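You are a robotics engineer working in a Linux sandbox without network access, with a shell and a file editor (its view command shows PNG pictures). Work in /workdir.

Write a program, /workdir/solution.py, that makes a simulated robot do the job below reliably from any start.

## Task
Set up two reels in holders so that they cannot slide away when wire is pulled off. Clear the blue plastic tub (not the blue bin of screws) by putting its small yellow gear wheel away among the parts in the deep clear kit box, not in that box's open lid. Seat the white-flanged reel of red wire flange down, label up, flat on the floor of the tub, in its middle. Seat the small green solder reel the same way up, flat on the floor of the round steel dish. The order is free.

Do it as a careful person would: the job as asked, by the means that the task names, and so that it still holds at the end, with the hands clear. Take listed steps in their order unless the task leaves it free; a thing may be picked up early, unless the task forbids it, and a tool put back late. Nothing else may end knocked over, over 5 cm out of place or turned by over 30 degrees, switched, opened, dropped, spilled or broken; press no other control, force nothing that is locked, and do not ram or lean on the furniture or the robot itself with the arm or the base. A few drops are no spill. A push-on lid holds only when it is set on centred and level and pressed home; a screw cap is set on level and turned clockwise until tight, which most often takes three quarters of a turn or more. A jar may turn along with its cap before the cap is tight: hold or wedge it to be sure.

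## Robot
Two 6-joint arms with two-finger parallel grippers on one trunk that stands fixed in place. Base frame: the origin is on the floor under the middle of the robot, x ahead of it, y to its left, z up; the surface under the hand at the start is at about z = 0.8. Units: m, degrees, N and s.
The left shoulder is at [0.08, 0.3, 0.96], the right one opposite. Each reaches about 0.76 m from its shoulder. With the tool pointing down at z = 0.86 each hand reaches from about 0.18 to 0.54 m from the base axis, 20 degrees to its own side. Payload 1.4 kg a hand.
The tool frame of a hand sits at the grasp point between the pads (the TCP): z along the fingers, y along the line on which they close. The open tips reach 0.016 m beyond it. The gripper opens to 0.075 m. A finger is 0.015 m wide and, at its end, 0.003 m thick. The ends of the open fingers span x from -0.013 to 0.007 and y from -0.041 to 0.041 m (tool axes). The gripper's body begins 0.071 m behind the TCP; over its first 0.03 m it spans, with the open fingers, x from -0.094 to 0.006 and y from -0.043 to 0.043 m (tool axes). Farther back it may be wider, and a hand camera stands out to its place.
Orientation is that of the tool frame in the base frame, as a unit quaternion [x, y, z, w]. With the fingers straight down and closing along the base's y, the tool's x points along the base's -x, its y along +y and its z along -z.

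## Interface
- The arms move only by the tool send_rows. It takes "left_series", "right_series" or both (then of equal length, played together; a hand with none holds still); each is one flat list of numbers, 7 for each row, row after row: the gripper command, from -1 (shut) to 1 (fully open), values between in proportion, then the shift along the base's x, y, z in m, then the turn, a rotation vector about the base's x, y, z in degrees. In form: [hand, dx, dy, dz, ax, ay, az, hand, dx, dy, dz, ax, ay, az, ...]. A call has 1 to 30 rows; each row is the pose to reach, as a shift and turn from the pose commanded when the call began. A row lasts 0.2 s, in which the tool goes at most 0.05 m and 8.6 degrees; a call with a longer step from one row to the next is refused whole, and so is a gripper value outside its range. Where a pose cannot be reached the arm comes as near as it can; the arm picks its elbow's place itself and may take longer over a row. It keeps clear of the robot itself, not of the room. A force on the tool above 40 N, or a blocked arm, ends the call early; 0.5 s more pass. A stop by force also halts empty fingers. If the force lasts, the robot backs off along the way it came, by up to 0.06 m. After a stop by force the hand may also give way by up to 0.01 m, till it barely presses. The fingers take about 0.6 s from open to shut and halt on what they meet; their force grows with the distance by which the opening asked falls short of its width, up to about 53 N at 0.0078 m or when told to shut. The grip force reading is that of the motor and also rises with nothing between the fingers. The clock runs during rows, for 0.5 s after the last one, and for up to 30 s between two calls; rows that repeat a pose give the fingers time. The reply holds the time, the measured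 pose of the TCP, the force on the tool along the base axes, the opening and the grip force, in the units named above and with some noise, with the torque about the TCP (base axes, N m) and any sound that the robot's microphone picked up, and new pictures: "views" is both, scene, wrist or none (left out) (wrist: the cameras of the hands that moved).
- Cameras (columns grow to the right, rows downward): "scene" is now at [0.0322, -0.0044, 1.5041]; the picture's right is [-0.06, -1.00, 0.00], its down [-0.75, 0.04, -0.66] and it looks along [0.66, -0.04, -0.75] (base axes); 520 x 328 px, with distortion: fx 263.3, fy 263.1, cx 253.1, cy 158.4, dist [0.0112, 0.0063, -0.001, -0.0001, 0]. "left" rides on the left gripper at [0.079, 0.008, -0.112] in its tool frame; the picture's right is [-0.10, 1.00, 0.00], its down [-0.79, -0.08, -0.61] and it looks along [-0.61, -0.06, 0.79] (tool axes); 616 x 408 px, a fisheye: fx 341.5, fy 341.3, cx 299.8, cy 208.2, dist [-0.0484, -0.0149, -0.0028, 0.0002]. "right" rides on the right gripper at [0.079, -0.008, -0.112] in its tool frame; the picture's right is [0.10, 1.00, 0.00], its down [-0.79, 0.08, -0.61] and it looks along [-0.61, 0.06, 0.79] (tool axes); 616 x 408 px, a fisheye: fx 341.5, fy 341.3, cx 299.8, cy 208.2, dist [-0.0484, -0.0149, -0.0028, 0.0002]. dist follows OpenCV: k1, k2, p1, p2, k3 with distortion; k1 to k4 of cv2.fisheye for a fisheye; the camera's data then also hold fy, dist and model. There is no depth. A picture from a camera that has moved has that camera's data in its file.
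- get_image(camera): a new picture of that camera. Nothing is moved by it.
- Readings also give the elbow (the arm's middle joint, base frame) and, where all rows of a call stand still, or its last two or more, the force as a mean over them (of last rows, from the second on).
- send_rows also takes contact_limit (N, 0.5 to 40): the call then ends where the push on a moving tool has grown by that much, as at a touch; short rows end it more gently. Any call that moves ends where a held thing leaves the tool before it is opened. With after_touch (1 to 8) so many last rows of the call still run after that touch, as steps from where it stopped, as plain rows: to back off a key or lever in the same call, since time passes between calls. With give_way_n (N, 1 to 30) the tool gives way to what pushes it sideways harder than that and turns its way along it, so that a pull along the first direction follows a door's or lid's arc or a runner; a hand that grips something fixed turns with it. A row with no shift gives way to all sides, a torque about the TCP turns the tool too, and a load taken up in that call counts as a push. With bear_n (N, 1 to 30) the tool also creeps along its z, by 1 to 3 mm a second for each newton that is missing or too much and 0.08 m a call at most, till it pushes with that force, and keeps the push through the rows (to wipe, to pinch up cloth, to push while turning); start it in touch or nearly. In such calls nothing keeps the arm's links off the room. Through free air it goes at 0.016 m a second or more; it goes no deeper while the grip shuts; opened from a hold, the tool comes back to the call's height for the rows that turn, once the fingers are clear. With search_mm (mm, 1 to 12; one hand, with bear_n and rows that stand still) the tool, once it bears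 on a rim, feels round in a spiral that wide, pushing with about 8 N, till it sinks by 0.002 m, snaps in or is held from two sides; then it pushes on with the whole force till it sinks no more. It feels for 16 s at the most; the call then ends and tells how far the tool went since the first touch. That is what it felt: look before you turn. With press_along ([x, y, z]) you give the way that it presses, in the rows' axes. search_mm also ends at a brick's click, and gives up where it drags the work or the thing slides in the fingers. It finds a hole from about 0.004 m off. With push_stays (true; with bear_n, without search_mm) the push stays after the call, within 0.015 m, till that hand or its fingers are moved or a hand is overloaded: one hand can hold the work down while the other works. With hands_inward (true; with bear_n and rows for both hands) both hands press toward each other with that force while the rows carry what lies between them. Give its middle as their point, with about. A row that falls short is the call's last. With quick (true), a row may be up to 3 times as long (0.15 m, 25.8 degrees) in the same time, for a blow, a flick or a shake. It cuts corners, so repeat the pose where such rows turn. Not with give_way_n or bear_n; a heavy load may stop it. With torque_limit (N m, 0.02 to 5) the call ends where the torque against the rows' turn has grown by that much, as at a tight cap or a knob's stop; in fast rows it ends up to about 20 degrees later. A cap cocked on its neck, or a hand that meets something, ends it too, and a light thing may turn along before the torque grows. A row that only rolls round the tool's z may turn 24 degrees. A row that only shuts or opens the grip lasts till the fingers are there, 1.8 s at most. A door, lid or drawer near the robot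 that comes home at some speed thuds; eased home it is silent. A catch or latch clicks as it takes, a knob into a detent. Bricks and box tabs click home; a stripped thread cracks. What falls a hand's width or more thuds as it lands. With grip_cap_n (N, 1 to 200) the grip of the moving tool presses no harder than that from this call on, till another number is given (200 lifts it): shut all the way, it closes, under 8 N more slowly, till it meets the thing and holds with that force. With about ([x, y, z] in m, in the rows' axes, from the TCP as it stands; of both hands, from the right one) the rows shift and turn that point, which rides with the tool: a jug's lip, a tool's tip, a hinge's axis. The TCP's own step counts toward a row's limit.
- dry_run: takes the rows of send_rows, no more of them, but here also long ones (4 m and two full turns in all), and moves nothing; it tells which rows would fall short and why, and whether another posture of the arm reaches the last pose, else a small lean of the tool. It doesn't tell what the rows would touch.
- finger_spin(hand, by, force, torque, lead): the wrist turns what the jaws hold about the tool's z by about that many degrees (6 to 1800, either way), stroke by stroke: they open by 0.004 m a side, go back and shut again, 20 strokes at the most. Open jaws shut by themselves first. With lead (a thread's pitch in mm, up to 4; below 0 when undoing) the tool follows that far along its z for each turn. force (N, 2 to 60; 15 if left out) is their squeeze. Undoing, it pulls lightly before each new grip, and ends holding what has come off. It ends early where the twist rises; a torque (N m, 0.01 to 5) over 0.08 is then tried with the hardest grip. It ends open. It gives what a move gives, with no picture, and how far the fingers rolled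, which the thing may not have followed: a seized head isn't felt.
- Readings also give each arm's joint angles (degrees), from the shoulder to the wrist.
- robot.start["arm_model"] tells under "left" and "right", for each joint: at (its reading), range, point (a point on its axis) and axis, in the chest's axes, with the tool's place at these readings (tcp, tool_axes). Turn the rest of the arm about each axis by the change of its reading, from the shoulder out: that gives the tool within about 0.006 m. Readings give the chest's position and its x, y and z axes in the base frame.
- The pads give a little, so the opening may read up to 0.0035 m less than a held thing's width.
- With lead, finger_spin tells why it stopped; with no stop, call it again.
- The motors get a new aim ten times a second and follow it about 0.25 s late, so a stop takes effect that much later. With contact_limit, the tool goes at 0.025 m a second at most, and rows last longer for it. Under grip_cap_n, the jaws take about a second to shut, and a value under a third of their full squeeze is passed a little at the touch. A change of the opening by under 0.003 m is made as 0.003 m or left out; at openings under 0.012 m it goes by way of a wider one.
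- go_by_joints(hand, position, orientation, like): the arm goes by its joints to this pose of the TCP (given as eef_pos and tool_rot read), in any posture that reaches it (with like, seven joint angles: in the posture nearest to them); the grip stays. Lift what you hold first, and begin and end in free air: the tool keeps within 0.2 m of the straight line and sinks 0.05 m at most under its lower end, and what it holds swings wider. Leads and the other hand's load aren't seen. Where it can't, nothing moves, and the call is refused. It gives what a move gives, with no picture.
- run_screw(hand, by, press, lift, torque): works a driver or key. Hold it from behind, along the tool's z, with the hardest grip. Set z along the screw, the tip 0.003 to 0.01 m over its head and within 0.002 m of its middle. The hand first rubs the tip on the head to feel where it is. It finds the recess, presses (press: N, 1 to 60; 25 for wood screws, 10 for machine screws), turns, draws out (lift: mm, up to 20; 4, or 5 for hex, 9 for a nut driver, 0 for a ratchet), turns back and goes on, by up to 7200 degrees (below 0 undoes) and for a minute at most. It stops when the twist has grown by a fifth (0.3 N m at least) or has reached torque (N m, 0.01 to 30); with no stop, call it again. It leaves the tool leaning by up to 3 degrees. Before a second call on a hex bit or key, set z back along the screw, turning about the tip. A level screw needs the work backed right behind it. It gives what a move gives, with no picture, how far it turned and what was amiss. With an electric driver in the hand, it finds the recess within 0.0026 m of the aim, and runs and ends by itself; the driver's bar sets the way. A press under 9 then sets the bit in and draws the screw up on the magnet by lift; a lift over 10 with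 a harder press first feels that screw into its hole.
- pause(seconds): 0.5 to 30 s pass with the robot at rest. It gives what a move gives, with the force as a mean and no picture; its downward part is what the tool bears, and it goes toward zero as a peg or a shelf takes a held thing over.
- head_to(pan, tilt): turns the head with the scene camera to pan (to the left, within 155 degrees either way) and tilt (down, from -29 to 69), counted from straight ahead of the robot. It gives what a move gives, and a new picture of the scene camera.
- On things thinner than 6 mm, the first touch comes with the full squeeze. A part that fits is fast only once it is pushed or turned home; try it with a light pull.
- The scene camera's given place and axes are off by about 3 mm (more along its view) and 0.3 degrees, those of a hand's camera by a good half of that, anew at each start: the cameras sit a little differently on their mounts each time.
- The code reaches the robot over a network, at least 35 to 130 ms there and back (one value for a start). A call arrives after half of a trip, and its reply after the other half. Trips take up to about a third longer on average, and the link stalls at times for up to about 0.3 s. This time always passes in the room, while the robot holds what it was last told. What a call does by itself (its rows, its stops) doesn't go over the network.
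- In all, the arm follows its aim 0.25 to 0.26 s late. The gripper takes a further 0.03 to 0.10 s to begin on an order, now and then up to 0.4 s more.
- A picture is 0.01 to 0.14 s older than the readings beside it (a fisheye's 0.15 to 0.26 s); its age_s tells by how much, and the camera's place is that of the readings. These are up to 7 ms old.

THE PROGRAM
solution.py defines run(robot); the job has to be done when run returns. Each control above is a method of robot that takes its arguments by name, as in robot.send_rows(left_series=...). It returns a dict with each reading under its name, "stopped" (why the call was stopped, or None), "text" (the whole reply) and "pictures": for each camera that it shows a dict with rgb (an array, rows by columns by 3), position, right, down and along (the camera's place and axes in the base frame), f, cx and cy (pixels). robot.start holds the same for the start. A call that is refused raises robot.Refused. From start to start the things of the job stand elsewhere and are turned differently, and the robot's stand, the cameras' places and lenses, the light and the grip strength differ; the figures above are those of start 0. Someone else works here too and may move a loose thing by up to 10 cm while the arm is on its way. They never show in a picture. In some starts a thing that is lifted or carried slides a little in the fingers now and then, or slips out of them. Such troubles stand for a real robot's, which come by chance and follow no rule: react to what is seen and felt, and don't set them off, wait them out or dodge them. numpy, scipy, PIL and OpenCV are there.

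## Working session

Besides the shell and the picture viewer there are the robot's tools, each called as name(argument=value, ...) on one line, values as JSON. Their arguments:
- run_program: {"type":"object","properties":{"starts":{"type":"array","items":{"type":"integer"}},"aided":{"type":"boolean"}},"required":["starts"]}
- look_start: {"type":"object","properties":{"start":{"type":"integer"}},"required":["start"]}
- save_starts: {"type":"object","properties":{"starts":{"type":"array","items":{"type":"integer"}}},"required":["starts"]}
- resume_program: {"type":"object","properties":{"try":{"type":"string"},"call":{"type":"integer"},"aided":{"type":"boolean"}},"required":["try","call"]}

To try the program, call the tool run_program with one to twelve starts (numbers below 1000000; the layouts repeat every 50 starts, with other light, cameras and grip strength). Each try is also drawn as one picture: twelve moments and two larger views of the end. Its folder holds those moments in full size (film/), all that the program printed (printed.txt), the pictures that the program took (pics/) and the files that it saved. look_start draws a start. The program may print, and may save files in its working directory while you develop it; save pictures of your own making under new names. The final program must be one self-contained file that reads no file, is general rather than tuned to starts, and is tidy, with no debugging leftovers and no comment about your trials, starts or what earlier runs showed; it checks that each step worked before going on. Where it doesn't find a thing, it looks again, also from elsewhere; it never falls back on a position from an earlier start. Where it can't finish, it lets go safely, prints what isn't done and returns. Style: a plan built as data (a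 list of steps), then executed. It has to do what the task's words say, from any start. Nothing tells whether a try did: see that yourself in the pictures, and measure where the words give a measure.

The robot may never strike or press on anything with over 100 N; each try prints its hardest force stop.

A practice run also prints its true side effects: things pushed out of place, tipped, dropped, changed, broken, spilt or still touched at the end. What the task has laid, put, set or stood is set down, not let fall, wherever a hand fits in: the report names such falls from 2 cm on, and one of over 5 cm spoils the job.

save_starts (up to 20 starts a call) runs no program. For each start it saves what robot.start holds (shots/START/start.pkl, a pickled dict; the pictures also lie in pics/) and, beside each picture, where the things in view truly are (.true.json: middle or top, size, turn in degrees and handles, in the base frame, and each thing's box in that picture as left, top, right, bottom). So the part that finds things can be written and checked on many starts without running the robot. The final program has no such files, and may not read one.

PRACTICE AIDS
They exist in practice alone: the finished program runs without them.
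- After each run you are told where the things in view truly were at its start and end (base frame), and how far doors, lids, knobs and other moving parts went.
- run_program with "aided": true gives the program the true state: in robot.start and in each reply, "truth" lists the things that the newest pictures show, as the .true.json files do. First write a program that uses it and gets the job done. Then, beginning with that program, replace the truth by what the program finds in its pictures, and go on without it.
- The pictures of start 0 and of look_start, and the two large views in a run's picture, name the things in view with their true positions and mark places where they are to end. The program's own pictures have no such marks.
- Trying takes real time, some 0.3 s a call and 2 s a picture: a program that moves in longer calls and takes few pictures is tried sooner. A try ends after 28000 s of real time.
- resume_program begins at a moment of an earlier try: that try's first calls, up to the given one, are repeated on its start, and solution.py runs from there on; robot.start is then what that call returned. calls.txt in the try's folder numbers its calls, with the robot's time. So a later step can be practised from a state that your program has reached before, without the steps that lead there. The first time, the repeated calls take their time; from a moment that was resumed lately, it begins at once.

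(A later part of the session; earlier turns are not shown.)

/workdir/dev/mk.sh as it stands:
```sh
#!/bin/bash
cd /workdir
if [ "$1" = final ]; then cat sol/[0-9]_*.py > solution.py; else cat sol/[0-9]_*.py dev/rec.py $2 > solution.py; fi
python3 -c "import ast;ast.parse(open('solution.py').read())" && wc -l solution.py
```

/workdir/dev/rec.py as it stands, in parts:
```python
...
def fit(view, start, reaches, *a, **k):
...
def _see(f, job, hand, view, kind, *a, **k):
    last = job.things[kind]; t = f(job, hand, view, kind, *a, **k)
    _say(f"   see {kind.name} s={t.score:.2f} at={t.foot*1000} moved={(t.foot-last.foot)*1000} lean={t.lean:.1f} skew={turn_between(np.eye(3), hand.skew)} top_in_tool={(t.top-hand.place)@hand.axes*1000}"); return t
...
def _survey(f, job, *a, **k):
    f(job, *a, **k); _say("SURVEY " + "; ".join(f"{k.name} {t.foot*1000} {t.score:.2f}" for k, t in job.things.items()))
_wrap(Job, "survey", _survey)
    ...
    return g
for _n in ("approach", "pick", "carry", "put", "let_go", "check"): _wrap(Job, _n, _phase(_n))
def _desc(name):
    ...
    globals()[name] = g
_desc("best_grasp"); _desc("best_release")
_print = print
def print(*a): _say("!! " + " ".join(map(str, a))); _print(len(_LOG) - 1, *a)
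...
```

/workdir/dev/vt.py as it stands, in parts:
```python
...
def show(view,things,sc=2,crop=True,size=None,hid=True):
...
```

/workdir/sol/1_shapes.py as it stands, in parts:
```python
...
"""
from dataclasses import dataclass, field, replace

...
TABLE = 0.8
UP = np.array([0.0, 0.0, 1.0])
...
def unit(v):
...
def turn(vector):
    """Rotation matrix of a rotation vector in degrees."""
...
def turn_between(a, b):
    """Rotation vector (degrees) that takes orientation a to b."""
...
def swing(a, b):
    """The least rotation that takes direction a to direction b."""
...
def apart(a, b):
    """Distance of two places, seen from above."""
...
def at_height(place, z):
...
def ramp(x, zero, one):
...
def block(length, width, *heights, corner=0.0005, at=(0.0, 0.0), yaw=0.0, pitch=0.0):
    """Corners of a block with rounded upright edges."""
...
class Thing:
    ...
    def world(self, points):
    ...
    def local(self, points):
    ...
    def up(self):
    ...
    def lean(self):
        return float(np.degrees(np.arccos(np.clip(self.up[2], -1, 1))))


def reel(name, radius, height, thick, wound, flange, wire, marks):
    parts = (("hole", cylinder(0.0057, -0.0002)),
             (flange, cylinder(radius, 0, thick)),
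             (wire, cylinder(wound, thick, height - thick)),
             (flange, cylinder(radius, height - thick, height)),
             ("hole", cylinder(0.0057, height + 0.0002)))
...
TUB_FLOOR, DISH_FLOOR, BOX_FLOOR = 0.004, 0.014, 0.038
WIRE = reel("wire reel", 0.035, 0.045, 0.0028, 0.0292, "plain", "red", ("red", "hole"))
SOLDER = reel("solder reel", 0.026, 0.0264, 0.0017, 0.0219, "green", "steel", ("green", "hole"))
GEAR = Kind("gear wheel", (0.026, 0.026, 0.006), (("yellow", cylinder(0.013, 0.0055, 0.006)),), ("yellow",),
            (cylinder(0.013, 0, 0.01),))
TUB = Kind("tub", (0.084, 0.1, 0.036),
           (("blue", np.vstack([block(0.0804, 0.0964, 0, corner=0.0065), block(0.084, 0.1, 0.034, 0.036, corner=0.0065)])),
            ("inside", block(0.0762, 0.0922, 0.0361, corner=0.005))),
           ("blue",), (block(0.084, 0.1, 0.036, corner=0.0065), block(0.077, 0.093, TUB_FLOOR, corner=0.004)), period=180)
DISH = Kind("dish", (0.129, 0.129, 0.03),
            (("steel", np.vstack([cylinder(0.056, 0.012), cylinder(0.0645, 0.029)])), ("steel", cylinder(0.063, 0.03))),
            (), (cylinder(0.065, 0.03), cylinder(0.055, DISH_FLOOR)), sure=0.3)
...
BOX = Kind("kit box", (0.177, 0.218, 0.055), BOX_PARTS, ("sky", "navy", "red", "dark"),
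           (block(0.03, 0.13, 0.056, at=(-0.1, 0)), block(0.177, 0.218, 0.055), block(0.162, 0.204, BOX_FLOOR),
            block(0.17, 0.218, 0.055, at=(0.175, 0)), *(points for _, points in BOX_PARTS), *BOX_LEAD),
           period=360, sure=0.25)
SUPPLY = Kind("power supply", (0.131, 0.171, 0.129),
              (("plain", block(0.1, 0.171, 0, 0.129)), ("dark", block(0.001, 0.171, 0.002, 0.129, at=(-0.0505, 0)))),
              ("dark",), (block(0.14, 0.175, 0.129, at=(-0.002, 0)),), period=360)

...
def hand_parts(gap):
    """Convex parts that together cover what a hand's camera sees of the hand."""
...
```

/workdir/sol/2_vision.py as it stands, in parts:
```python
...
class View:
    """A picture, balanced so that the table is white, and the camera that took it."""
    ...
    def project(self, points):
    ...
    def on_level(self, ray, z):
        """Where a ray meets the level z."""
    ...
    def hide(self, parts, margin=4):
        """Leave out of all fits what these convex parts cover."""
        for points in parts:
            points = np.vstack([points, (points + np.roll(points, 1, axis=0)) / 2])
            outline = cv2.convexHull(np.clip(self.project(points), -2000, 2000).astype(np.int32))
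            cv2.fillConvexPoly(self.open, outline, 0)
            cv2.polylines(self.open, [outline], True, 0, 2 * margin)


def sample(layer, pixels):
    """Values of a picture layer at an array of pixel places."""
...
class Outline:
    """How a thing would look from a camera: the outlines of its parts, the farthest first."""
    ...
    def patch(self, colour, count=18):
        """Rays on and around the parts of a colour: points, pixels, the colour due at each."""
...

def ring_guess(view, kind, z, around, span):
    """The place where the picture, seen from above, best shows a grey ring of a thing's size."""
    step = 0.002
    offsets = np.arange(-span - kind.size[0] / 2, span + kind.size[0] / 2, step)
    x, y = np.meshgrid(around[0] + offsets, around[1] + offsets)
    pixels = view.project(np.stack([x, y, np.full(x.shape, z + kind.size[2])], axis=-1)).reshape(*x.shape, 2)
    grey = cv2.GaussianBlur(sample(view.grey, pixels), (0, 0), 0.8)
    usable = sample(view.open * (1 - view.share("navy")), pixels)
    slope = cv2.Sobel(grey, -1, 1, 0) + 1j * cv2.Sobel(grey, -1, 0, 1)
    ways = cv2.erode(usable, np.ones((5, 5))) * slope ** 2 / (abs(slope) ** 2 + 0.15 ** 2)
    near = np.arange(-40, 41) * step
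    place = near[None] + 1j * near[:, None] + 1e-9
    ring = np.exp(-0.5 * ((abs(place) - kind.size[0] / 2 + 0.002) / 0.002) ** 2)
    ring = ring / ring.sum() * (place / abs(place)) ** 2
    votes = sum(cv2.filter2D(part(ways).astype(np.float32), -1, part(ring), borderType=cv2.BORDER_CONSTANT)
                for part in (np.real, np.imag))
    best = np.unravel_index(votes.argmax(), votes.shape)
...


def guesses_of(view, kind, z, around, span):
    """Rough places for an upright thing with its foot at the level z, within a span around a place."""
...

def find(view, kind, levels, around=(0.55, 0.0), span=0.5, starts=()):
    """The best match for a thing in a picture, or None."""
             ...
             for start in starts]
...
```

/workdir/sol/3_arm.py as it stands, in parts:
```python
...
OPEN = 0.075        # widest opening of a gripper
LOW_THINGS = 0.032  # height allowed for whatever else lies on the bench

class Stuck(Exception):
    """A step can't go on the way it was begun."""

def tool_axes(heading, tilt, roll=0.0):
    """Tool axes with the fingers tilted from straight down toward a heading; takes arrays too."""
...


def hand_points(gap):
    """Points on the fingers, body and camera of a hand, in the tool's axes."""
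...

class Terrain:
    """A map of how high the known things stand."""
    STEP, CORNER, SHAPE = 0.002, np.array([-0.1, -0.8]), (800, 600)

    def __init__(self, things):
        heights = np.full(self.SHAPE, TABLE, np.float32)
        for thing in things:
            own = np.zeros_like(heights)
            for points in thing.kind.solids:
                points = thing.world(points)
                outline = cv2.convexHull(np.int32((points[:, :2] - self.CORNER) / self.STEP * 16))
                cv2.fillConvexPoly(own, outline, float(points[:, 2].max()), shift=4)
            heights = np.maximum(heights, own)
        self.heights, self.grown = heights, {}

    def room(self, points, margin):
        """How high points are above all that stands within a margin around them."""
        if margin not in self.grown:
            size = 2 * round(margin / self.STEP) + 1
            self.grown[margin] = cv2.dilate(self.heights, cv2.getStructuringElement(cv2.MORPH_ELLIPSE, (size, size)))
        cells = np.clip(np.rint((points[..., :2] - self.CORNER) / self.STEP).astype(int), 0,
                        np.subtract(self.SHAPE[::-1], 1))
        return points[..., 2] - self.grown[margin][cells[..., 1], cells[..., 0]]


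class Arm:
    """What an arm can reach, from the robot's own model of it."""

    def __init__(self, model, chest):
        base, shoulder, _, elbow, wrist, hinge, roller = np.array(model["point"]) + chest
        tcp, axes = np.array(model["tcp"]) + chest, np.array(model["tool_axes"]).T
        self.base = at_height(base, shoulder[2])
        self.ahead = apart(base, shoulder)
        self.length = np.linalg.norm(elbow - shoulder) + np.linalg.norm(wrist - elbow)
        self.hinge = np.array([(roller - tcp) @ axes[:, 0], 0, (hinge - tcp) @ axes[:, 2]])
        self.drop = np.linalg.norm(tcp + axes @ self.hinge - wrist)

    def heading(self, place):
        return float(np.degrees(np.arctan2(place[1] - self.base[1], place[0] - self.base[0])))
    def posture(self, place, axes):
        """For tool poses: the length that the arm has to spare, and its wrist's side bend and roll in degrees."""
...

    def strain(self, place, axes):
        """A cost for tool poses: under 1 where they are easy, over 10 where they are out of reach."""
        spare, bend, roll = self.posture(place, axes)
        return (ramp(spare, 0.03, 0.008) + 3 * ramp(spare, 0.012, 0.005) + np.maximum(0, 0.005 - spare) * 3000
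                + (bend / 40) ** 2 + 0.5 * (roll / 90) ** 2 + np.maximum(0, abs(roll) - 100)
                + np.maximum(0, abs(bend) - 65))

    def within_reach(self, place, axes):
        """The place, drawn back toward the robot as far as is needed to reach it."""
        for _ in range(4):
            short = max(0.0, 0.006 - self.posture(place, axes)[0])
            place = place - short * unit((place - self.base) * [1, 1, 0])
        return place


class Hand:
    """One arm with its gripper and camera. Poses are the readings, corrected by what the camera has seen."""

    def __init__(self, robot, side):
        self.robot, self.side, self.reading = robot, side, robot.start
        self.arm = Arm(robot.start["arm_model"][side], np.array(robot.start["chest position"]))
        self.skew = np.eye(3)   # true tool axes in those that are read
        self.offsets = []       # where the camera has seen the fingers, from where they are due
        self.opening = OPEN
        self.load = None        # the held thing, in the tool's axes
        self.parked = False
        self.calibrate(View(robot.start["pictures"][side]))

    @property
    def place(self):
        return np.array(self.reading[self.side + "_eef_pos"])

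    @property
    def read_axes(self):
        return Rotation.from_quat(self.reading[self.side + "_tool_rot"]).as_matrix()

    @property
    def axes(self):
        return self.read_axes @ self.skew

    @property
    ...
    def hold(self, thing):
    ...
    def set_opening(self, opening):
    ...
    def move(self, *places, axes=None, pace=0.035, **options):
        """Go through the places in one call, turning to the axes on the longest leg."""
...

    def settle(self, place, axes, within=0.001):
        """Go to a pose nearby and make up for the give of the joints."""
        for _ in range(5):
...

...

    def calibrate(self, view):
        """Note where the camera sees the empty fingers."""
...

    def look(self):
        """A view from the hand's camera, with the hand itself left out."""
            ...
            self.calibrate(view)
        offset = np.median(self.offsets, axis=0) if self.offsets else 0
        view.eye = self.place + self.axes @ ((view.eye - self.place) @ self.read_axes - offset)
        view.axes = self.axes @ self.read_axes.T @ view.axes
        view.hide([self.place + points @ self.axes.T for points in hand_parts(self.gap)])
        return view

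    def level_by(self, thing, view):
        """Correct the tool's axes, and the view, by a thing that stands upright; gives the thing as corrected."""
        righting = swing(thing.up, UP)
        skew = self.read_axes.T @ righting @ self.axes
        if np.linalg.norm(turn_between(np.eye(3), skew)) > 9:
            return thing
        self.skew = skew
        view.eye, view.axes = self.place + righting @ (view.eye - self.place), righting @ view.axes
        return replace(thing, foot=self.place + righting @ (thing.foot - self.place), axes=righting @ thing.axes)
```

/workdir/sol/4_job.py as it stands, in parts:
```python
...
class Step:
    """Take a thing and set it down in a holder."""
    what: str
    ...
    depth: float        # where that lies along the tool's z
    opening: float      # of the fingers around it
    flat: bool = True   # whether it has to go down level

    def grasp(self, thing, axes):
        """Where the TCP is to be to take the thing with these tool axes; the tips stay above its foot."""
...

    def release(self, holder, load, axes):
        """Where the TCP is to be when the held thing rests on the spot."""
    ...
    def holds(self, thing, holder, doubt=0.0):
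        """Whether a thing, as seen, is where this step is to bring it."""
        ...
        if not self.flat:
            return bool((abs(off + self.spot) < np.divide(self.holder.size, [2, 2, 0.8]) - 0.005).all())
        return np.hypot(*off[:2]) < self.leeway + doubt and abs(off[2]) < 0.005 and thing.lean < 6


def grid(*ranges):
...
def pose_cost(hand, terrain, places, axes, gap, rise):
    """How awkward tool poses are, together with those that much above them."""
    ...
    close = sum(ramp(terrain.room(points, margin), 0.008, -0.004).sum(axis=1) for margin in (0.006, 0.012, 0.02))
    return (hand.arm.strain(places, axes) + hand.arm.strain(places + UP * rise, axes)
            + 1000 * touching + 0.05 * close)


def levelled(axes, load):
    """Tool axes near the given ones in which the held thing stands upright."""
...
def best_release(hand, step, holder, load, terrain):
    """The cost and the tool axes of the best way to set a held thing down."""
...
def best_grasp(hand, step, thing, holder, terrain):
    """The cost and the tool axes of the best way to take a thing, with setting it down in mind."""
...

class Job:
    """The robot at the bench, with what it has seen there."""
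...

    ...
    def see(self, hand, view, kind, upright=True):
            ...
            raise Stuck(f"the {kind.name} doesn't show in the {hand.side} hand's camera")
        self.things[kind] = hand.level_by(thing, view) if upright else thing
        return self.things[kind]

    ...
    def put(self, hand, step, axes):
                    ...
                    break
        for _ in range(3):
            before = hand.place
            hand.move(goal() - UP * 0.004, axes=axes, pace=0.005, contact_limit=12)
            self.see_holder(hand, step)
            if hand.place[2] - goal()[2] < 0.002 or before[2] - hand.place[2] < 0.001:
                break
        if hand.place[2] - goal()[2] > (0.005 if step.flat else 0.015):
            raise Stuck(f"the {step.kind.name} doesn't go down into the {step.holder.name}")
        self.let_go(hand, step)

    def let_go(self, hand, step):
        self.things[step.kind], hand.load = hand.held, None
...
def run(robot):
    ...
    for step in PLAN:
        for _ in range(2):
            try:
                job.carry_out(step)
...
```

View /workdir/tmp/m.png

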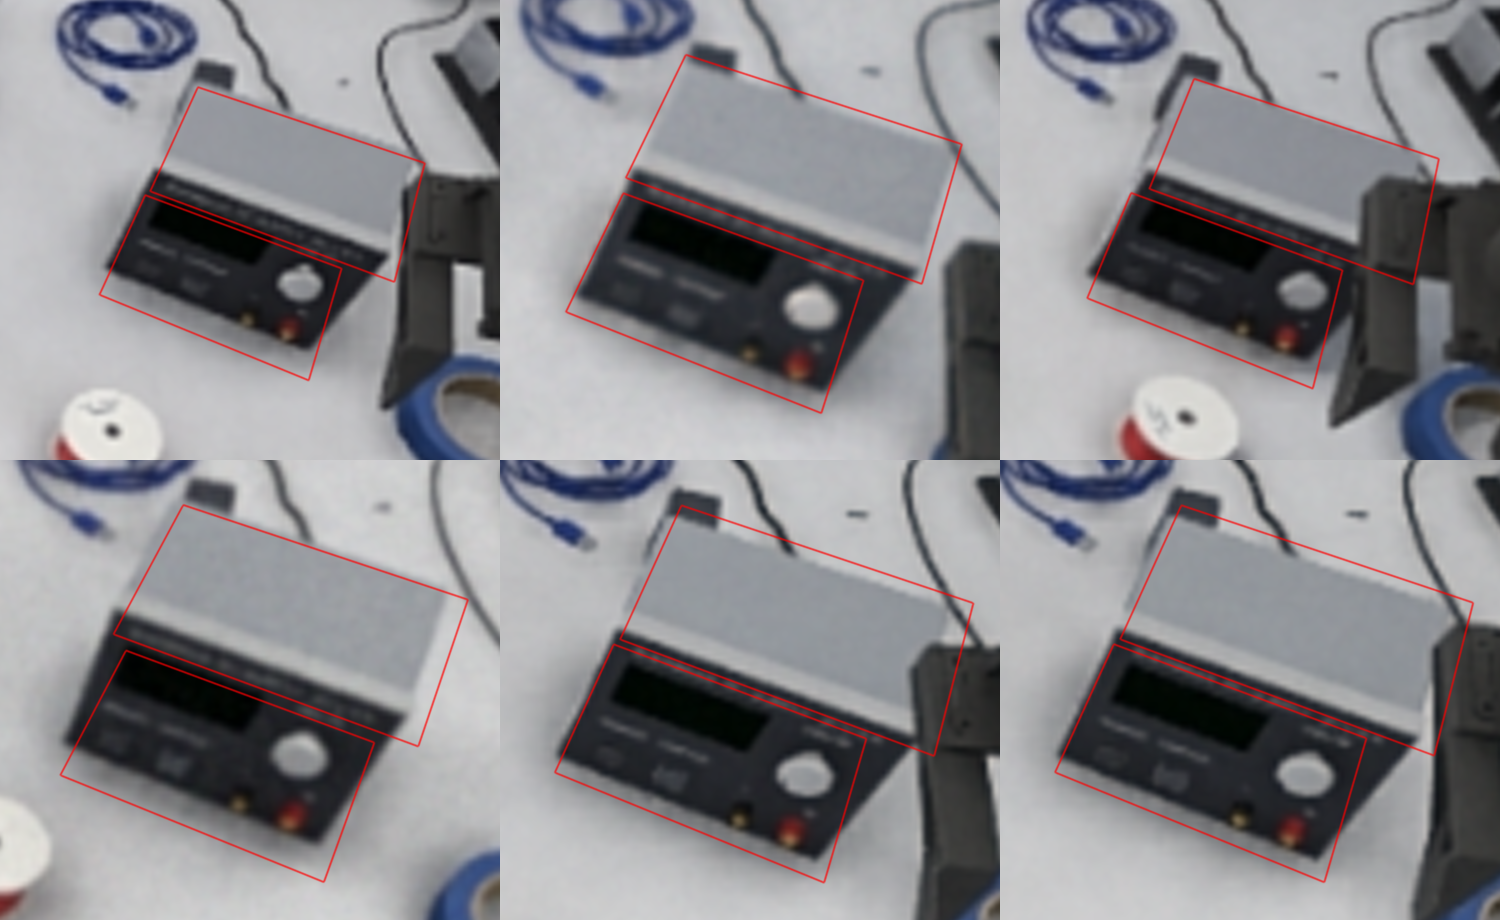

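```bash
cd /workdir && python3 - <<'E'
s=open('sol/1_shapes.py').read()
s=s.replace('from dataclasses import dataclass, field, replace','from copy import copy\nfrom dataclasses import dataclass, field, replace')
s=s.replace('''("dark",), (block(0.14, 0.175, 0.129, at=(-0.002, 0)),), period=360)''','''("dark",), (block(0.14, 0.175, 0.129, at=(-0.002, 0)),), period=360, sure=0.55)
FIXTURES, LOOSE = (SUPPLY, BOX, TUB, DISH), (WIRE, SOLDER, GEAR)
FLOORS = {TUB: TUB_FLOOR, DISH: DISH_FLOOR, BOX: BOX_FLOOR}''')
s=s.replace('''        return float(np.degrees(np.arccos(np.clip(self.up[2], -1, 1))))
''','''        return float(np.degrees(np.arccos(np.clip(self.up[2], -1, 1))))

    def covers(self, place, margin=0.0):
        """Whether a place lies within the thing's outline, seen from above."""
        x, y, _ = abs(self.local(place))
        length, width, _ = np.divide(self.kind.size, 2) + margin
        return bool(x < length and y < width if self.kind.period else np.hypot(x, y) < length)
''')
open('sol/1_shapes.py','w').write(s)

s=open('sol/2_vision.py').read()
s=s.replace('''            cv2.polylines(self.open, [outline], True, 0, 2 * margin)
''','''            cv2.polylines(self.open, [outline], True, 0, max(1, 2 * margin))

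    def without(self, parts, margin=1):
        """The same view with some parts hidden."""
        view = copy(self)
        view.open = self.open.copy()
        view.hide(parts, margin if self.fisheye else 0)
        return view

    def into(self, tub):
        """The same view with the tub's near walls hidden."""
        corners = np.multiply(tub.kind.size, [[0.5, 0.5, 1], [-0.5, 0.5, 1], [-0.5, -0.5, 1], [0.5, -0.5, 1]])
        rims = [np.array(ends) for ends in zip(corners, np.roll(corners, 1, axis=0))]
        return self.without([tub.world(np.vstack([rim, rim * [0.92, 0.93, 1], rim * [1, 1, 0]])) for rim in rims
                             if (tub.local(self.eye) - rim.mean(axis=0))[:2] @ rim.mean(axis=0)[:2] > 0])
''')
a=s.index('    for _ in range(2):\n        points, pixels, due'); b=s.index('def ring_guess')
s=s[:a]+'''    for _ in range(3):
        points, pixels, due = Outline(view, thing).patch(colour)
        on = ((due == colour) | (due == "inside")) & (sample(view.open, pixels) > 0.5)
        if not on.any():
            return None
        thing = replace(thing, foot=thing.foot + goal - view.on_level(unit(points[on].mean(axis=0) - view.eye), z))
    due_area = on.mean() * cv2.contourArea(cv2.convexHull(pixels.astype(np.float32)))
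    return thing if 0.2 < area / (due_area + 1) < 2.5 else None


'''+s[b:]
s=s[:s.index('def find(view')]+'''def refine(view, start):
    """Fit a thing to a view: upright to the head camera's, in any attitude to a hand camera's."""
    return fit(view, start, (16, 12, 8, 4, 2, 2), lean=4, rise=0.006) if view.fisheye else fit(view, start, (4, 3, 2))


def best_of(things):
    """The match with the best score, if that is good enough."""
    best = max(things, key=lambda thing: thing.score, default=None)
    return best if best and best.score >= best.kind.sure else None


def leanings(thing, angle):
    """A thing leant about its top to all sides."""
    rotations = [turn(angle * np.array([np.cos(a), np.sin(a), 0])) for a in np.arange(6) * np.pi / 3]
    return [replace(thing, foot=thing.top + r @ (thing.foot - thing.top), axes=r @ thing.axes) for r in rotations]


def litter(view, places):
    """How surely something other than the bare table shows at places."""
    vivid = (view.rgb.max(axis=2) - view.rgb.min(axis=2)) / (view.grey + 0.08)
    other = np.maximum(ramp(vivid, 0.15, 0.3), ramp(view.grey, 0.6, 0.45)) * view.open
    return sample(other.astype(np.float32), view.project(places).reshape(*places.shape[:2], 2))
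'''
open('sol/2_vision.py','w').write(s)

s=open('sol/3_arm.py').read()
a=s.index('class Terrain'); b=s.index('class Arm')
s=s[:a]+'''class Terrain:
    """A map of how high the known things stand, and of where unknown ones lie."""
    STEP, CORNER, SHAPE = 0.002, np.array([0.0, -0.7]), (700, 500)

    def __init__(self, things, clutter=None):
        self.heights, self.grown = np.full(self.SHAPE, TABLE, np.float32), {}
        self.clutter = np.zeros(self.SHAPE, np.float32) if clutter is None else clutter
        for thing in things:
            own = np.zeros_like(self.heights)
            for points in thing.kind.solids:
                points = thing.world(points)
                outline = cv2.convexHull(np.int32((points[:, :2] - self.CORNER) / self.STEP * 16))
                cv2.fillConvexPoly(own, outline, float(points[:, 2].max()), shift=4)
            self.heights = np.maximum(self.heights, own)

    @classmethod
    def clutter_in(cls, view):
        rows, columns = np.indices(cls.SHAPE) * cls.STEP
        places = np.stack([columns + cls.CORNER[0], rows + cls.CORNER[1], np.full(cls.SHAPE, TABLE + 0.012)], axis=-1)
        return cv2.blur(cv2.dilate(litter(view, places), np.ones((5, 5))), (7, 7))

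    def cells(self, points):
        cells = np.rint((points[..., :2] - self.CORNER) / self.STEP).astype(int)
        return np.clip(cells[..., 1], 0, self.SHAPE[0] - 1), np.clip(cells[..., 0], 0, self.SHAPE[1] - 1)

    def room(self, points, margin):
        """How high points are above all that stands within a margin around them."""
        if margin not in self.grown:
            size = 2 * round(margin / self.STEP) + 1
            self.grown[margin] = cv2.dilate(self.heights, cv2.getStructuringElement(cv2.MORPH_ELLIPSE, (size, size)))
        return points[..., 2] - self.grown[margin][self.cells(points)]

    def risk(self, points):
        """How likely points are to be inside an unknown thing."""
        return self.clutter[self.cells(points)] * ramp(points[..., 2] - TABLE, LOW_THINGS + 0.005, 0.015)


'''+s[b:]
s=s.replace('''        return (ramp(spare, 0.03, 0.008) + 3 * ramp(spare, 0.012, 0.005) + np.maximum(0, 0.005 - spare) * 3000
''','''        return (ramp(spare, 0.04, 0.012) + 3 * ramp(spare, 0.018, 0.008) + np.maximum(0, 0.008 - spare) * 3000
''')
a=s.index('\n    def within_reach'); b=s.index('\n\nclass Hand')
s=s[:a]+s[b:]
a=s.index('    def settle'); b=s.index('    def calibrate')
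s=s[:a]+'''    def strain(self, place, axes):
        return self.arm.strain(place, axes @ self.skew.T)

    def within_reach(self, place, axes):
        """The place, drawn back toward the robot as far as is needed to reach it."""
        for _ in range(4):
            short = max(0.0, 0.01 - self.arm.posture(place, axes @ self.skew.T)[0])
            place = place - short * unit((place - self.arm.base) * [1, 1, 0])
        return place

    def settle(self, place, axes, within):
        """Go to a pose nearby, making up for the give of the joints, till it is met within so much ahead and aside."""
        place, aside = self.within_reach(place, axes), unit(axes[:, 1] * [1, 1, 0])
        for _ in range(5):
            miss = abs(np.array([np.cross(aside, UP), aside, UP]) @ (place - self.place))
            if (miss < [*within, 0.003]).all() and np.linalg.norm(turn_between(self.axes, axes)) < 1.2:
                return
            if not self.move(place, axes=axes, pace=0.02):
                raise Stuck(f"the {self.side} hand met something")

    def lower(self, place, axes):
        """Go down slowly, stopping at a push; gives the height by which the tool is held back."""
        self.move(place, axes=axes, pace=0.01, contact_limit=12)
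        return self.place[2] - place[2]

    def rise(self, z):
        """Go straight up to a height, or a little above it."""
        place, axes = at_height(self.place, z + 0.003), self.axes
        for _ in range(4):
            if self.place[2] >= z:
                return
            self.move(self.within_reach(place, axes), axes=axes, pace=0.02)

    def travel(self, place, axes, terrain):
        """Go to a pose over the top of all that stands between."""
        place, start = self.within_reach(place, axes), self.place
        points = hand_points(self.gap)
        if self.load:
            points = np.vstack([points, self.load.world(self.load.kind.solids[0])])
        rotation, shares = turn_between(self.axes, axes), np.linspace(0, 1, 30)
        swept = np.array([start + (place - start) * s + points @ (turn(rotation * s) @ self.axes).T for s in shares])
        room = np.minimum(terrain.room(swept, 0.016), swept[..., 2] - TABLE - LOW_THINGS).min(axis=1)
        needed = start[2] + (place[2] - start[2]) * shares + 0.01 - room
        for lift in np.arange(0, 0.2, 0.003):
            first, last = (max(z, min(start[2], place[2]) + lift) for z in (start[2], place[2]))
            if (first + (last - first) * shares >= needed).all():
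                break
        if first > start[2]:
            self.rise(max(needed[0], first - 0.01))
        over = self.within_reach(at_height(place, last), axes)
        if not self.move(over, place, axes=axes, pace=0.025 if self.load else 0.04):
            raise Stuck(f"the {self.side} hand met something on its way")

    def park(self, terrain):
        """Take the hand aside, where it is clear of the work and out of the head camera's way."""
        if not self.parked:
            outward = np.sign(self.arm.base[1])
            self.travel(self.arm.base + [0.2, 0.12 * outward, 0.06], tool_axes(20 * outward, 10), terrain)
            self.parked = True

    def hull(self):
        """Points around the hand and its wrist."""
        return self.place + np.vstack([hand_points(self.gap), block(0.1, 0.1, -0.26, at=(-0.044, 0))]) @ self.axes.T

'''+s[b:]
open('sol/3_arm.py','w').write(s)

s=open('sol/4_job.py').read()
s=s.replace('''            return bool((abs(off + self.spot) < np.divide(self.holder.size, [2, 2, 0.8]) - 0.005).all())
''','''            return holder.covers(thing.foot, -0.012) and off[2] < 0.02
''')
s=s.replace('''    return (hand.arm.strain(places, axes) + hand.arm.strain(places + UP * rise, axes)
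            + 1000 * touching + 0.05 * close)
''','''    return (hand.strain(places, axes) + hand.strain(places + UP * rise, axes)
            + 1000 * touching + 0.05 * close + 0.3 * terrain.risk(points).sum(axis=1))
''')
s=s[:s.index('class Job')]+'''def best_drag(hand, thing, terrain):
    """The cost and the tool axes of the best way to put the shut fingertips on top of a thing."""
    heading, tilt = grid(hand.arm.heading(thing.foot) + np.arange(-90, 91, 10), np.arange(10, 46, 5))
    axes = tool_axes(heading, tilt)
    cost = pose_cost(hand, terrain, thing.world(HUB) - axes @ TIPS, axes, 0, 0.03) + ((tilt - 10) / 20) ** 2
    return cost.min(), axes[cost.argmin()]


class Bench:
    """What has been seen on the bench."""

    def __init__(self):
        self.things, self.clutter = {}, None

    def __getitem__(self, kind):
        return self.things[kind]

    def terrain(self, without=None):
        return Terrain([thing for kind, thing in self.things.items() if kind is not without], self.clutter)

    def holder_at(self, place, margin=0.0):
        """The holder that stands at a place, if any."""
        return next((self[kind] for kind in FLOORS if kind in self.things and self[kind].covers(place, margin)), None)

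    def locate(self, view, kind, around, span, last=None):
        """The best match for a thing within a span around a place, or None."""
        def matches(view, z, around, span, start):
            starts = guesses_of(view, kind, z, around, span) + ([start] if start else [])
            return [refine(view, start) for start in starts]

        if kind in FIXTURES:
            return best_of(matches(view, last.foot[2] if last else TABLE, around, span, last))
        solid = Terrain([self[fixed] for fixed in (SUPPLY, BOX) if fixed in self.things])
        found = [thing for thing in matches(view, TABLE, around, span, last) if solid.room(thing.foot, 0) > -0.025]
        for holder in (self[fixed] for fixed in FLOORS if fixed in self.things):
            if holder.covers(around, span) and (holder.kind is not BOX or kind is GEAR):
                inner = view.into(holder) if holder.kind is TUB else view
                inside = matches(inner, holder.foot[2] + FLOORS[holder.kind], holder.foot, max(holder.kind.size) / 2,
                                 last if last and holder.covers(last.foot) else None)
                inside = best_of([thing for thing in inside if holder.covers(thing.foot)])
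                if inside:
                    found = [inside] + [thing for thing in found if not holder.covers(thing.foot, 0.01)]
        return best_of([thing for thing in found if apart(thing.foot, around) < span])

    def scan(self, view, before):
        """Take from a view of the head camera the things that aren't known yet."""
        for kind in FIXTURES + LOOSE:
            if kind not in self.things:
                last = before.get(kind)
                thing = self.locate(view, kind, (0.45, 0.0, TABLE), 0.55 if kind in FIXTURES else 0.5, last)
                if thing:
                    self.things[kind] = thing
        if self.clutter is None:
            view.hide([thing.world(np.vstack([thing.kind.solids[0], thing.kind.solids[0] * [1, 1, 0]]))
                       for thing in self.things.values()], 2)
            self.clutter = Terrain.clutter_in(view)


class Job:
    """The robot at work."""
    HEAD_POSES = ((0, 54), (-25, 50), (25, 50), (0, 66))
    TOO_AWKWARD = 25

    def __init__(self, robot):
        self.robot, self.bench = robot, Bench()
        self.hands = [Hand(robot, side) for side in ("left", "right")]

    def survey(self, needed):
        """Find the things with the head camera, from several head poses if those needed don't show."""
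        self.clear_hands()
        before, self.bench = self.bench.things, Bench()
        for pan, tilt in self.HEAD_POSES:
            view = View(self.robot.head_to(pan=pan, tilt=tilt)["pictures"]["scene"])
            view.hide([hand.hull() for hand in self.hands], 2)
            self.bench.scan(view, before)
            if all(kind in self.bench.things for kind in needed):
                return

    def clear_hands(self, but=None):
        for hand in self.hands:
            if hand is not but:
                hand.park(self.bench.terrain())

    def see(self, hand, view, kind, upright=True):
        """Find a thing again in a hand's view."""
        last = self.bench[kind]
        thing = self.bench.locate(view, kind, last.foot, 0.14, last)
        if not thing:
            raise Stuck(f"the {kind.name} doesn't show in the {hand.side} hand's camera")
        self.bench.things[kind] = hand.level_by(thing, view) if upright else thing
        return self.bench[kind]

    def see_loose(self, hand, kind):
        """Look at a thing that lies on the bench or in a holder."""
        view, last = hand.look(), self.bench[kind]
        holder = self.bench.holder_at(last.foot, kind.size[0] / 2)
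        if holder:
            self.see(hand, view.without([last.world(kind.solids[0])]), holder.kind)
            view = hand.align(view)
        thing = self.see(hand, view, kind, upright=not holder and kind is not GEAR)
        if holder and kind is not GEAR:
            thing = best_of([thing] + [refine(view, start) for start in leanings(thing, 20)])
        if thing.lean < (12 if kind is GEAR else 3):
            thing = replace(thing, axes=np.eye(3))
        self.bench.things[kind] = thing
        return thing

    def see_held(self, hand, view):
        """Find how the held thing lies in the fingers."""
        held = fit(view, hand.held, (16, 12, 8, 4, 2, 2), lean=8, rise=0.006, slide=0.006)
        if held.score > 0.6 * held.kind.sure:
            hand.hold(held)

    def see_holder(self, hand, kind):
        """Look at the held thing and at the holder under it."""
        view = hand.look()
        self.see_held(hand, view.into(self.bench[kind]) if kind is TUB else view)
        return self.see(hand, view.without([hand.held.world(hand.load.kind.solids[0])], 3), kind)

    def approach(self, step):
        """Bring the better hand over the thing, following it if it moves. Gives the hand and its axes."""
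        hands = self.hands
        for _ in range(7):
            thing, terrain = self.bench[step.kind], self.bench.terrain(step.kind)
            tub = self.bench.holder_at(thing.foot)
            cornered = step.kind is GEAR and tub and tub.kind is TUB and not tub.covers(thing.foot, -0.028)
            cost, axes, hand = min(((*(best_drag(hand, thing, terrain) if cornered else
                                       best_grasp(hand, step, thing, self.bench[step.holder], terrain)), hand)
                                    for hand in hands), key=lambda option: option[0])
            if cost > self.TOO_AWKWARD:
                raise Stuck(f"no hand can get at the {step.kind.name}")
            self.clear_hands(but=hand)
            hand.opening = 0 if cornered else step.opening
            hover = hand.within_reach(step.grasp(thing, axes) + UP * 0.06, axes)
            arrived = len(hands) == 1 and apart(hover, hand.place) < 0.03
            if arrived and np.linalg.norm(turn_between(hand.axes, axes)) < 15:
                if not cornered:
                    return hand, axes
                self.drag(hand, step.kind, axes, tub.foot)
            else:
                hand.travel(hover, axes, self.bench.terrain())
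            self.see_loose(hand, step.kind)
            hands = [hand]
        raise Stuck(f"the {step.kind.name} doesn't stay where it can be taken")

    def drag(self, hand, kind, axes, goal):
        """Press the shut fingertips lightly on a thing and draw it to a place."""
        hand.set_opening(0)
        thing = self.bench[kind]
        way = at_height(goal - thing.foot, 0)
        touch = thing.world(HUB) + 0.003 * unit(way) - axes @ TIPS
        hand.settle(touch + UP * 0.03, axes, (0.002, 0.001))
        hand.lower(touch + UP * 0.008, axes)
        for _ in range(3):
            if hand.lower(at_height(touch, min(touch[2], hand.place[2]) - 0.007), axes) > 0.005:
                break
        hand.move(hand.place + way + 0.004 * unit(way), pace=0.006)
        self.bench.things[kind] = replace(thing, foot=thing.foot + way)
        hand.rise(touch[2] + 0.04)

    def pick(self, hand, step, axes):
        """Line the fingers up over the thing, lower them around it and shut them."""
        slack = (step.opening - step.kind.size[0]) / 2
        thing = self.bench[step.kind]
        for _ in range(5):
            hand.settle(step.grasp(thing, axes) + UP * 0.03, axes, (0.003, 0.25 * slack))
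            last, thing = thing, self.see_loose(hand, step.kind)
            if apart(last.foot, thing.foot) > 0.012:
                raise Moved(f"the {step.kind.name} has moved")
            miss = (step.grasp(thing, axes) + UP * 0.03 - hand.place) @ axes
            if abs(miss[1]) < 0.35 * slack and np.linalg.norm(turn_between(hand.axes, axes)) < 2:
                break
        for _ in range(4):
            hand.lower(step.grasp(thing, axes), axes)
            last, thing = thing, self.see_loose(hand, step.kind)
            miss = step.grasp(thing, axes) - hand.place
            if apart(last.foot, thing.foot) > 0.012 or abs(miss @ axes[:, 1]) > slack + 0.001:
                raise Moved(f"the {step.kind.name} isn't between the fingers")
            if miss[2] > -step.depth_leeway and apart(miss, (0, 0)) < 0.005:
                break
        else:
            raise Stuck(f"the fingers don't go down around the {step.kind.name}")
        hand.set_opening(0)
        if abs(hand.gap - step.kind.size[0]) > 0.006:
            hand.set_opening(step.opening)
            raise Stuck(f"the fingers missed the {step.kind.name}")
        hand.hold(self.bench.things.pop(step.kind))
        hand.rise(hand.place[2] + 0.008)
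        holder = self.bench.holder_at(thing.foot)
        view = hand.look()
        self.see_held(hand, view.into(holder) if holder and holder.kind is TUB else view)

    def carry(self, hand, step):
        """Bring the held thing over its spot, following the holder if it moves. Gives the tool's axes."""
        for _ in range(4):
            holder, terrain = self.bench[step.holder], self.bench.terrain()
            cost, axes = best_release(hand, step, holder, hand.load, terrain)
            if cost > self.TOO_AWKWARD:
                raise Stuck(f"the hand can't get at the {step.holder.name}")
            hand.travel(step.release(holder, hand.load, axes) + UP * step.over, axes, terrain)
            if apart(self.see_holder(hand, step.holder).foot, holder.foot) < 0.02:
                return best_release(hand, step, self.bench[step.holder], hand.load, self.bench.terrain())[1]
        raise Stuck(f"the {step.holder.name} keeps moving")

    def put(self, hand, step, axes):
        """Lower the held thing onto its spot, looking on the way, and let go once it rests there."""
        def goal(rise):
            return hand.within_reach(step.release(self.bench[step.holder], hand.load, axes) + UP * rise, axes)

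        within = 0.25 * step.leeway
        for rise in (step.over - 0.006, 0.01):
            for _ in range(4):
                axes = levelled(axes, hand.load) if step.flat else axes
                if rise < 0.02 and hand.place[2] > goal(rise)[2] + 0.008:
                    hand.lower(goal(rise), axes)
                else:
                    hand.settle(goal(rise), axes, (within, within))
                self.see_holder(hand, step.holder)
                if apart(goal(rise), hand.place) < 1.5 * within and (hand.held.lean < 2.5 or not step.flat):
                    break
        pressed = 0.0
        for _ in range(3):
            before = hand.place[2]
            pressed += max(0.0, hand.lower(goal(-0.003), axes))
            self.see_holder(hand, step.holder)
            if hand.place[2] - goal(0)[2] < 0.0015 or before - hand.place[2] < 0.001:
                break
        if hand.place[2] - goal(0)[2] > (0.005 if step.flat else 0.015):
            raise Stuck(f"the {step.kind.name} doesn't go down into the {step.holder.name}")
        self.let_go(hand, step, pressed)

    def let_go(self, hand, step, pressed):
        """Take the push off the thing that has been set down, open the fingers and lift them clear."""
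        hand.move(hand.place + UP * min(pressed, 0.008))
        self.bench.things[step.kind], hand.load = hand.held, None
        hand.set_opening(step.opening)
        hand.rise(hand.place[2] + 0.035)

    def check(self, hand, step):
        """Make sure with the hand's camera that the thing rests where it should."""
        if not step.holds(self.see_loose(hand, step.kind), self.bench[step.holder]):
            raise Stuck(f"the {step.kind.name} didn't come to rest in its place")

    def carry_out(self, step):
        self.survey((step.kind, step.holder))
        for kind in (step.kind, step.holder):
            if kind not in self.bench.things:
                raise Stuck(f"the {kind.name} is nowhere to be seen")
        for kind, thing in self.bench.things.items():
            if kind in LOOSE and kind is not step.kind and self.bench[step.holder].covers(thing.foot):
                raise Stuck(f"the {kind.name} is in the {step.holder.name}")
        for _ in range(3):
            hand, axes = self.approach(step)
            try:
                self.pick(hand, step, axes)
                break
            except Moved:
                hand.rise(self.bench[step.kind].foot[2] + 0.07)
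        else:
            raise Stuck(f"the {step.kind.name} keeps moving")
        self.put(hand, step, self.carry(hand, step))
        self.check(hand, step)


PLAN = [
    Step("gear wheel in the kit box", GEAR, BOX, spot=(-0.04, -0.031, BOX_FLOOR), leeway=0.012, over=0.04,
         pinch=0.002, depth=0.016, depth_leeway=0.0012, opening=0.038, flat=False),
    Step("wire reel in the tub", WIRE, TUB, spot=(0, 0, TUB_FLOOR), leeway=0.005, over=0.044,
         pinch=0.0436, depth=-0.002, depth_leeway=0.003, opening=OPEN),
    Step("solder reel in the dish", SOLDER, DISH, spot=(0, 0, DISH_FLOOR), leeway=0.015, over=0.028,
         pinch=0.0255, depth=0.0, depth_leeway=0.003, opening=0.064),
]


def run(robot):
    job = Job(robot)
    for step in PLAN:
        for _ in range(3):
            try:
                job.carry_out(step)
                break
            except Stuck as trouble:
                print(f"{step.what}: {trouble}")
                if any(hand.load for hand in job.hands):
                    return
    job.survey(())
'''
s=s.replace('''    opening: float      # of the fingers around it
''','''    depth_leeway: float
    opening: float      # of the fingers around it
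''')
open('sol/4_job.py','w').write(s)

s=open('sol/3_arm.py').read()
s=s.replace('''LOW_THINGS = 0.032 ''','''TIPS = np.array([0.0, 0.0, 0.017])
HUB = (0, 0, 0.01)
LOW_THINGS = 0.032 ''')
s=s.replace('''def tool_axes''','''class Moved(Stuck):
    """A thing is no longer where the hand was going."""


def tool_axes''',1)
a=s.index('        offset = np.median')
s=s[:a]+'''        offset = np.median(self.offsets, axis=0) if self.offsets else 0
        self.camera = (view.eye - self.place) @ self.read_axes - offset, self.read_axes.T @ view.axes
        self.align(view).hide([self.place + points @ self.axes.T for points in hand_parts(self.gap)])
        return view

    def align(self, view):
        """Put the newest view where the hand's camera is now thought to be."""
        view.eye, view.axes = self.place + self.axes @ self.camera[0], self.axes @ self.camera[1]
        return view

    def level_by(self, thing):
        """Correct the tool's axes by a thing that stands upright; gives the thing as corrected."""
        righting = swing(thing.up, UP)
        skew = self.read_axes.T @ righting @ self.axes
        if np.linalg.norm(turn_between(np.eye(3), skew)) > 9:
            return thing
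        self.skew = skew
        return replace(thing, foot=self.place + righting @ (thing.foot - self.place), axes=righting @ thing.axes)
'''
s=s.replace('''        self.opening = OPEN
''','''        self.camera = None      # its place and axes in the tool's
        self.opening = OPEN
''')
open('sol/3_arm.py','w').write(s)
s=open('sol/4_job.py').read()
s=s.replace("hand.level_by(thing, view)","hand.level_by(thing)")
open('sol/4_job.py','w').write(s)
s=open('dev/rec.py').read()
s=s.replace("job.things[kind]","job.bench.things[kind]").replace("job.things.items()","job.bench.things.items()").replace('("approach", "pick",','("approach", "drag", "pick",').replace('_desc("best_grasp");','_desc("best_grasp"); _desc("best_drag");')
open('dev/rec.py','w').write(s)
E
dev/mk.sh
cat > dev/t_scan.py <<'E'
exec(open('/workdir/dev/vt.py').read())
for run in sys.argv[1:]:
    L=pickle.load(open(glob.glob(f'/workdir/runs/*{run}')[-1]+'/log.pkl','rb')); last=L[0][2]; before={}
    class R: start=L[0][2]
    H=[Hand(R,s) for s in('left','right')]
    for i,(n,k,r,e) in enumerate(L):
        if n!='head_to': continue
        for h in H: h.reading=r
        v=View(r['pictures']['scene']); v.hide([h.hull() for h in H],2); b=Bench(); t0=time.time(); b.scan(v,before); before=b.things
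        print(i,'; '.join(f"{k.name[:4]} {t.foot*1000} {t.score:.2f}" for k,t in b.things.items()),round(time.time()-t0,1))
cv2.imwrite('/workdir/tmp/m.png',np.hstack([np.uint8(b.clutter*255),np.uint8((b.terrain().heights-.8)*1900)]).T[::-1,::-1])
E
python3 dev/t_scan.py 005_start0
```

```text
1248 solution.py
3 powe [ 560.2 -413.2  800. ] 0.87; kit  [713.  -80.7 800. ] 0.64; tub [479.8 -75.8 800. ] 0.91; dish [498.7 148.  800. ] 0.95; wire [ 367.8 -235.   800. ] 0.86; sold [331.4 212.5 800. ] 0.69; gear [478.7 -75.7 804. ] 0.86 2.2
25 powe [ 561.  -411.4  800. ] 0.85; kit  [713.4 -80.9 800. ] 0.63; tub [479.7 -76.  800. ] 0.87; dish [498.4 147.9 800. ] 0.92; wire [ 367.8 -235.1  800. ] 0.86; sold [331.5 212.4 800. ] 0.69; gear [ 468.1 -103.9  804. ] 0.90 2.2
37 powe [ 560.7 -412.1  800. ] 0.86; kit  [713.5 -80.5 800. ] 0.64; tub [415.7   1.  800. ] 0.85; dish [498.5 147.9 800. ] 0.92; wire [ 367.8 -235.1  800. ] 0.87; sold [331.6 212.4 800. ] 0.69; gear [402.8 -31.6 804. ] 0.88 2.1
86 powe [ 560.4 -413.   800. ] 0.86; kit  [712.9 -80.6 800. ] 0.64; tub [416.3   1.2 800. ] 0.70; dish [498.6 147.8 800. ] 0.93; wire [419.4   0.6 804. ] 0.79; sold [331.8 212.5 800. ] 0.69 1.9
87 powe [ 559.7 -415.2  800. ] 0.86; kit  [712.1 -82.3 800. ] 0.65; tub [415.9  -1.5 800. ] 0.78; dish [498.8 146.1 800. ] 0.94; wire [419.5  -1.2 804. ] 0.81; sold [331.3 211.  800. ] 0.69; gear [839.9 291.5 800. ] 0.44 1.9
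88 powe [ 560.9 -414.1  800. ] 0.89; kit  [714.8 -79.  800. ] 0.68; tub [416.7   1.6 800. ] 0.73; dish [499.4 149.3 800. ] 0.91; wire [420.    1.4 804. ] 0.80; sold [332.3 213.9 800. ] 0.70; gear [916.  158.9 800. ] 0.49 1.8
89 powe [ 557.3 -411.8  800. ] 0.88; kit  [711.4 -79.8 800. ] 0.65; tub [414.2   1.6 800. ] 0.74; dish [497.  147.5 800. ] 0.92; wire [417.9   1.3 804. ] 0.81; sold [330.2 213.  800. ] 0.69; gear [908.5 161.4 800. ] 0.46 2.0
90 powe [ 560.2 -413.8  800. ] 0.88; kit  [713.6 -80.4 800. ] 0.63; tub [416.2   1.  800. ] 0.68; dish [498.6 147.6 800. ] 0.94; wire [419.6   0.8 804. ] 0.81; sold [331.6 212.5 800. ] 0.68; gear [914.9 161.6 800. ] 0.46 2.1
107 powe [ 560.3 -413.5  800. ] 0.87; kit  [713.2 -80.2 800. ] 0.64; tub [416.2   1.  800. ] 0.68; dish [499.6 147.2 800. ] 0.87; wire [419.7   0.8 804. ] 0.81; sold [473.8 160.2 814. ] 0.63 2.0
151 powe [ 560.1 -413.4  800. ] 0.88; kit  [713.7 -80.6 800. ] 0.63; tub [416.1   0.9 800. ] 0.68; dish [498.5 147.4 800. ] 0.91; wire [419.8   0.9 804. ] 0.81; sold [497.7 146.9 814. ] 0.69; gear [916.3 159.2 800. ] 0.45 2.0
```

View /workdir/tmp/m.png

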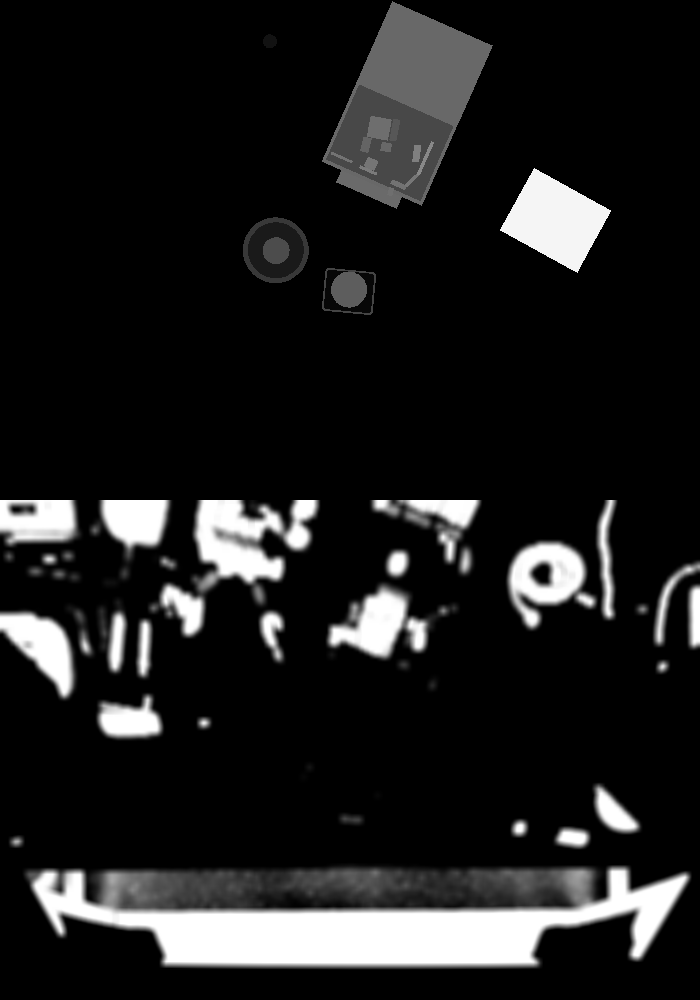

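```bash
cd /workdir && python3 - <<'E'
s=open('sol/4_job.py').read()
s=s.replace('''            view.hide([thing.world(np.vstack([thing.kind.solids[0], thing.kind.solids[0] * [1, 1, 0]]))
                       for thing in self.things.values()], 2)
''','''            view.hide([thing.world(np.vstack([points, points * [1, 1, 0]]))
                       for thing in self.things.values() for points in thing.kind.solids], 2)
''')
s=s.replace("self.locate(view, kind, (0.45, 0.0, TABLE), 0.55 if kind in FIXTURES else 0.5, last)","self.locate(view, kind, (0.3, 0.0, TABLE), 0.65 if kind in FIXTURES else 0.56, last)")
open('sol/4_job.py','w').write(s)
E
dev/mk.sh
cat > dev/tr.sh <<'E'
#!/bin/bash
# tr.sh run from to : compact trace
d=$(ls -d /workdir/runs/*$1 | tail -1)
grep -v "n=1 d=\[0. 0. 0.\]" $d/trace.txt | awk -v a=${2:-0} -v b=${3:-9999} '$1>=a && $1<=b' | sed -E "s/ +/ /g; s/\[ /[/g; s/ \]/]/g; s/\. / /g; s/\.\]/]/g; s/ t=[0-9.]+//; s/ g=[0-9.]+//; s/\{'contact_limit': 12\}/CL/; s/top_in_tool/tit/; s/ lean=0.0//" | cut -c1-${W:-200}
E
chmod +x dev/tr.sh
```

```text
1248 solution.py
```

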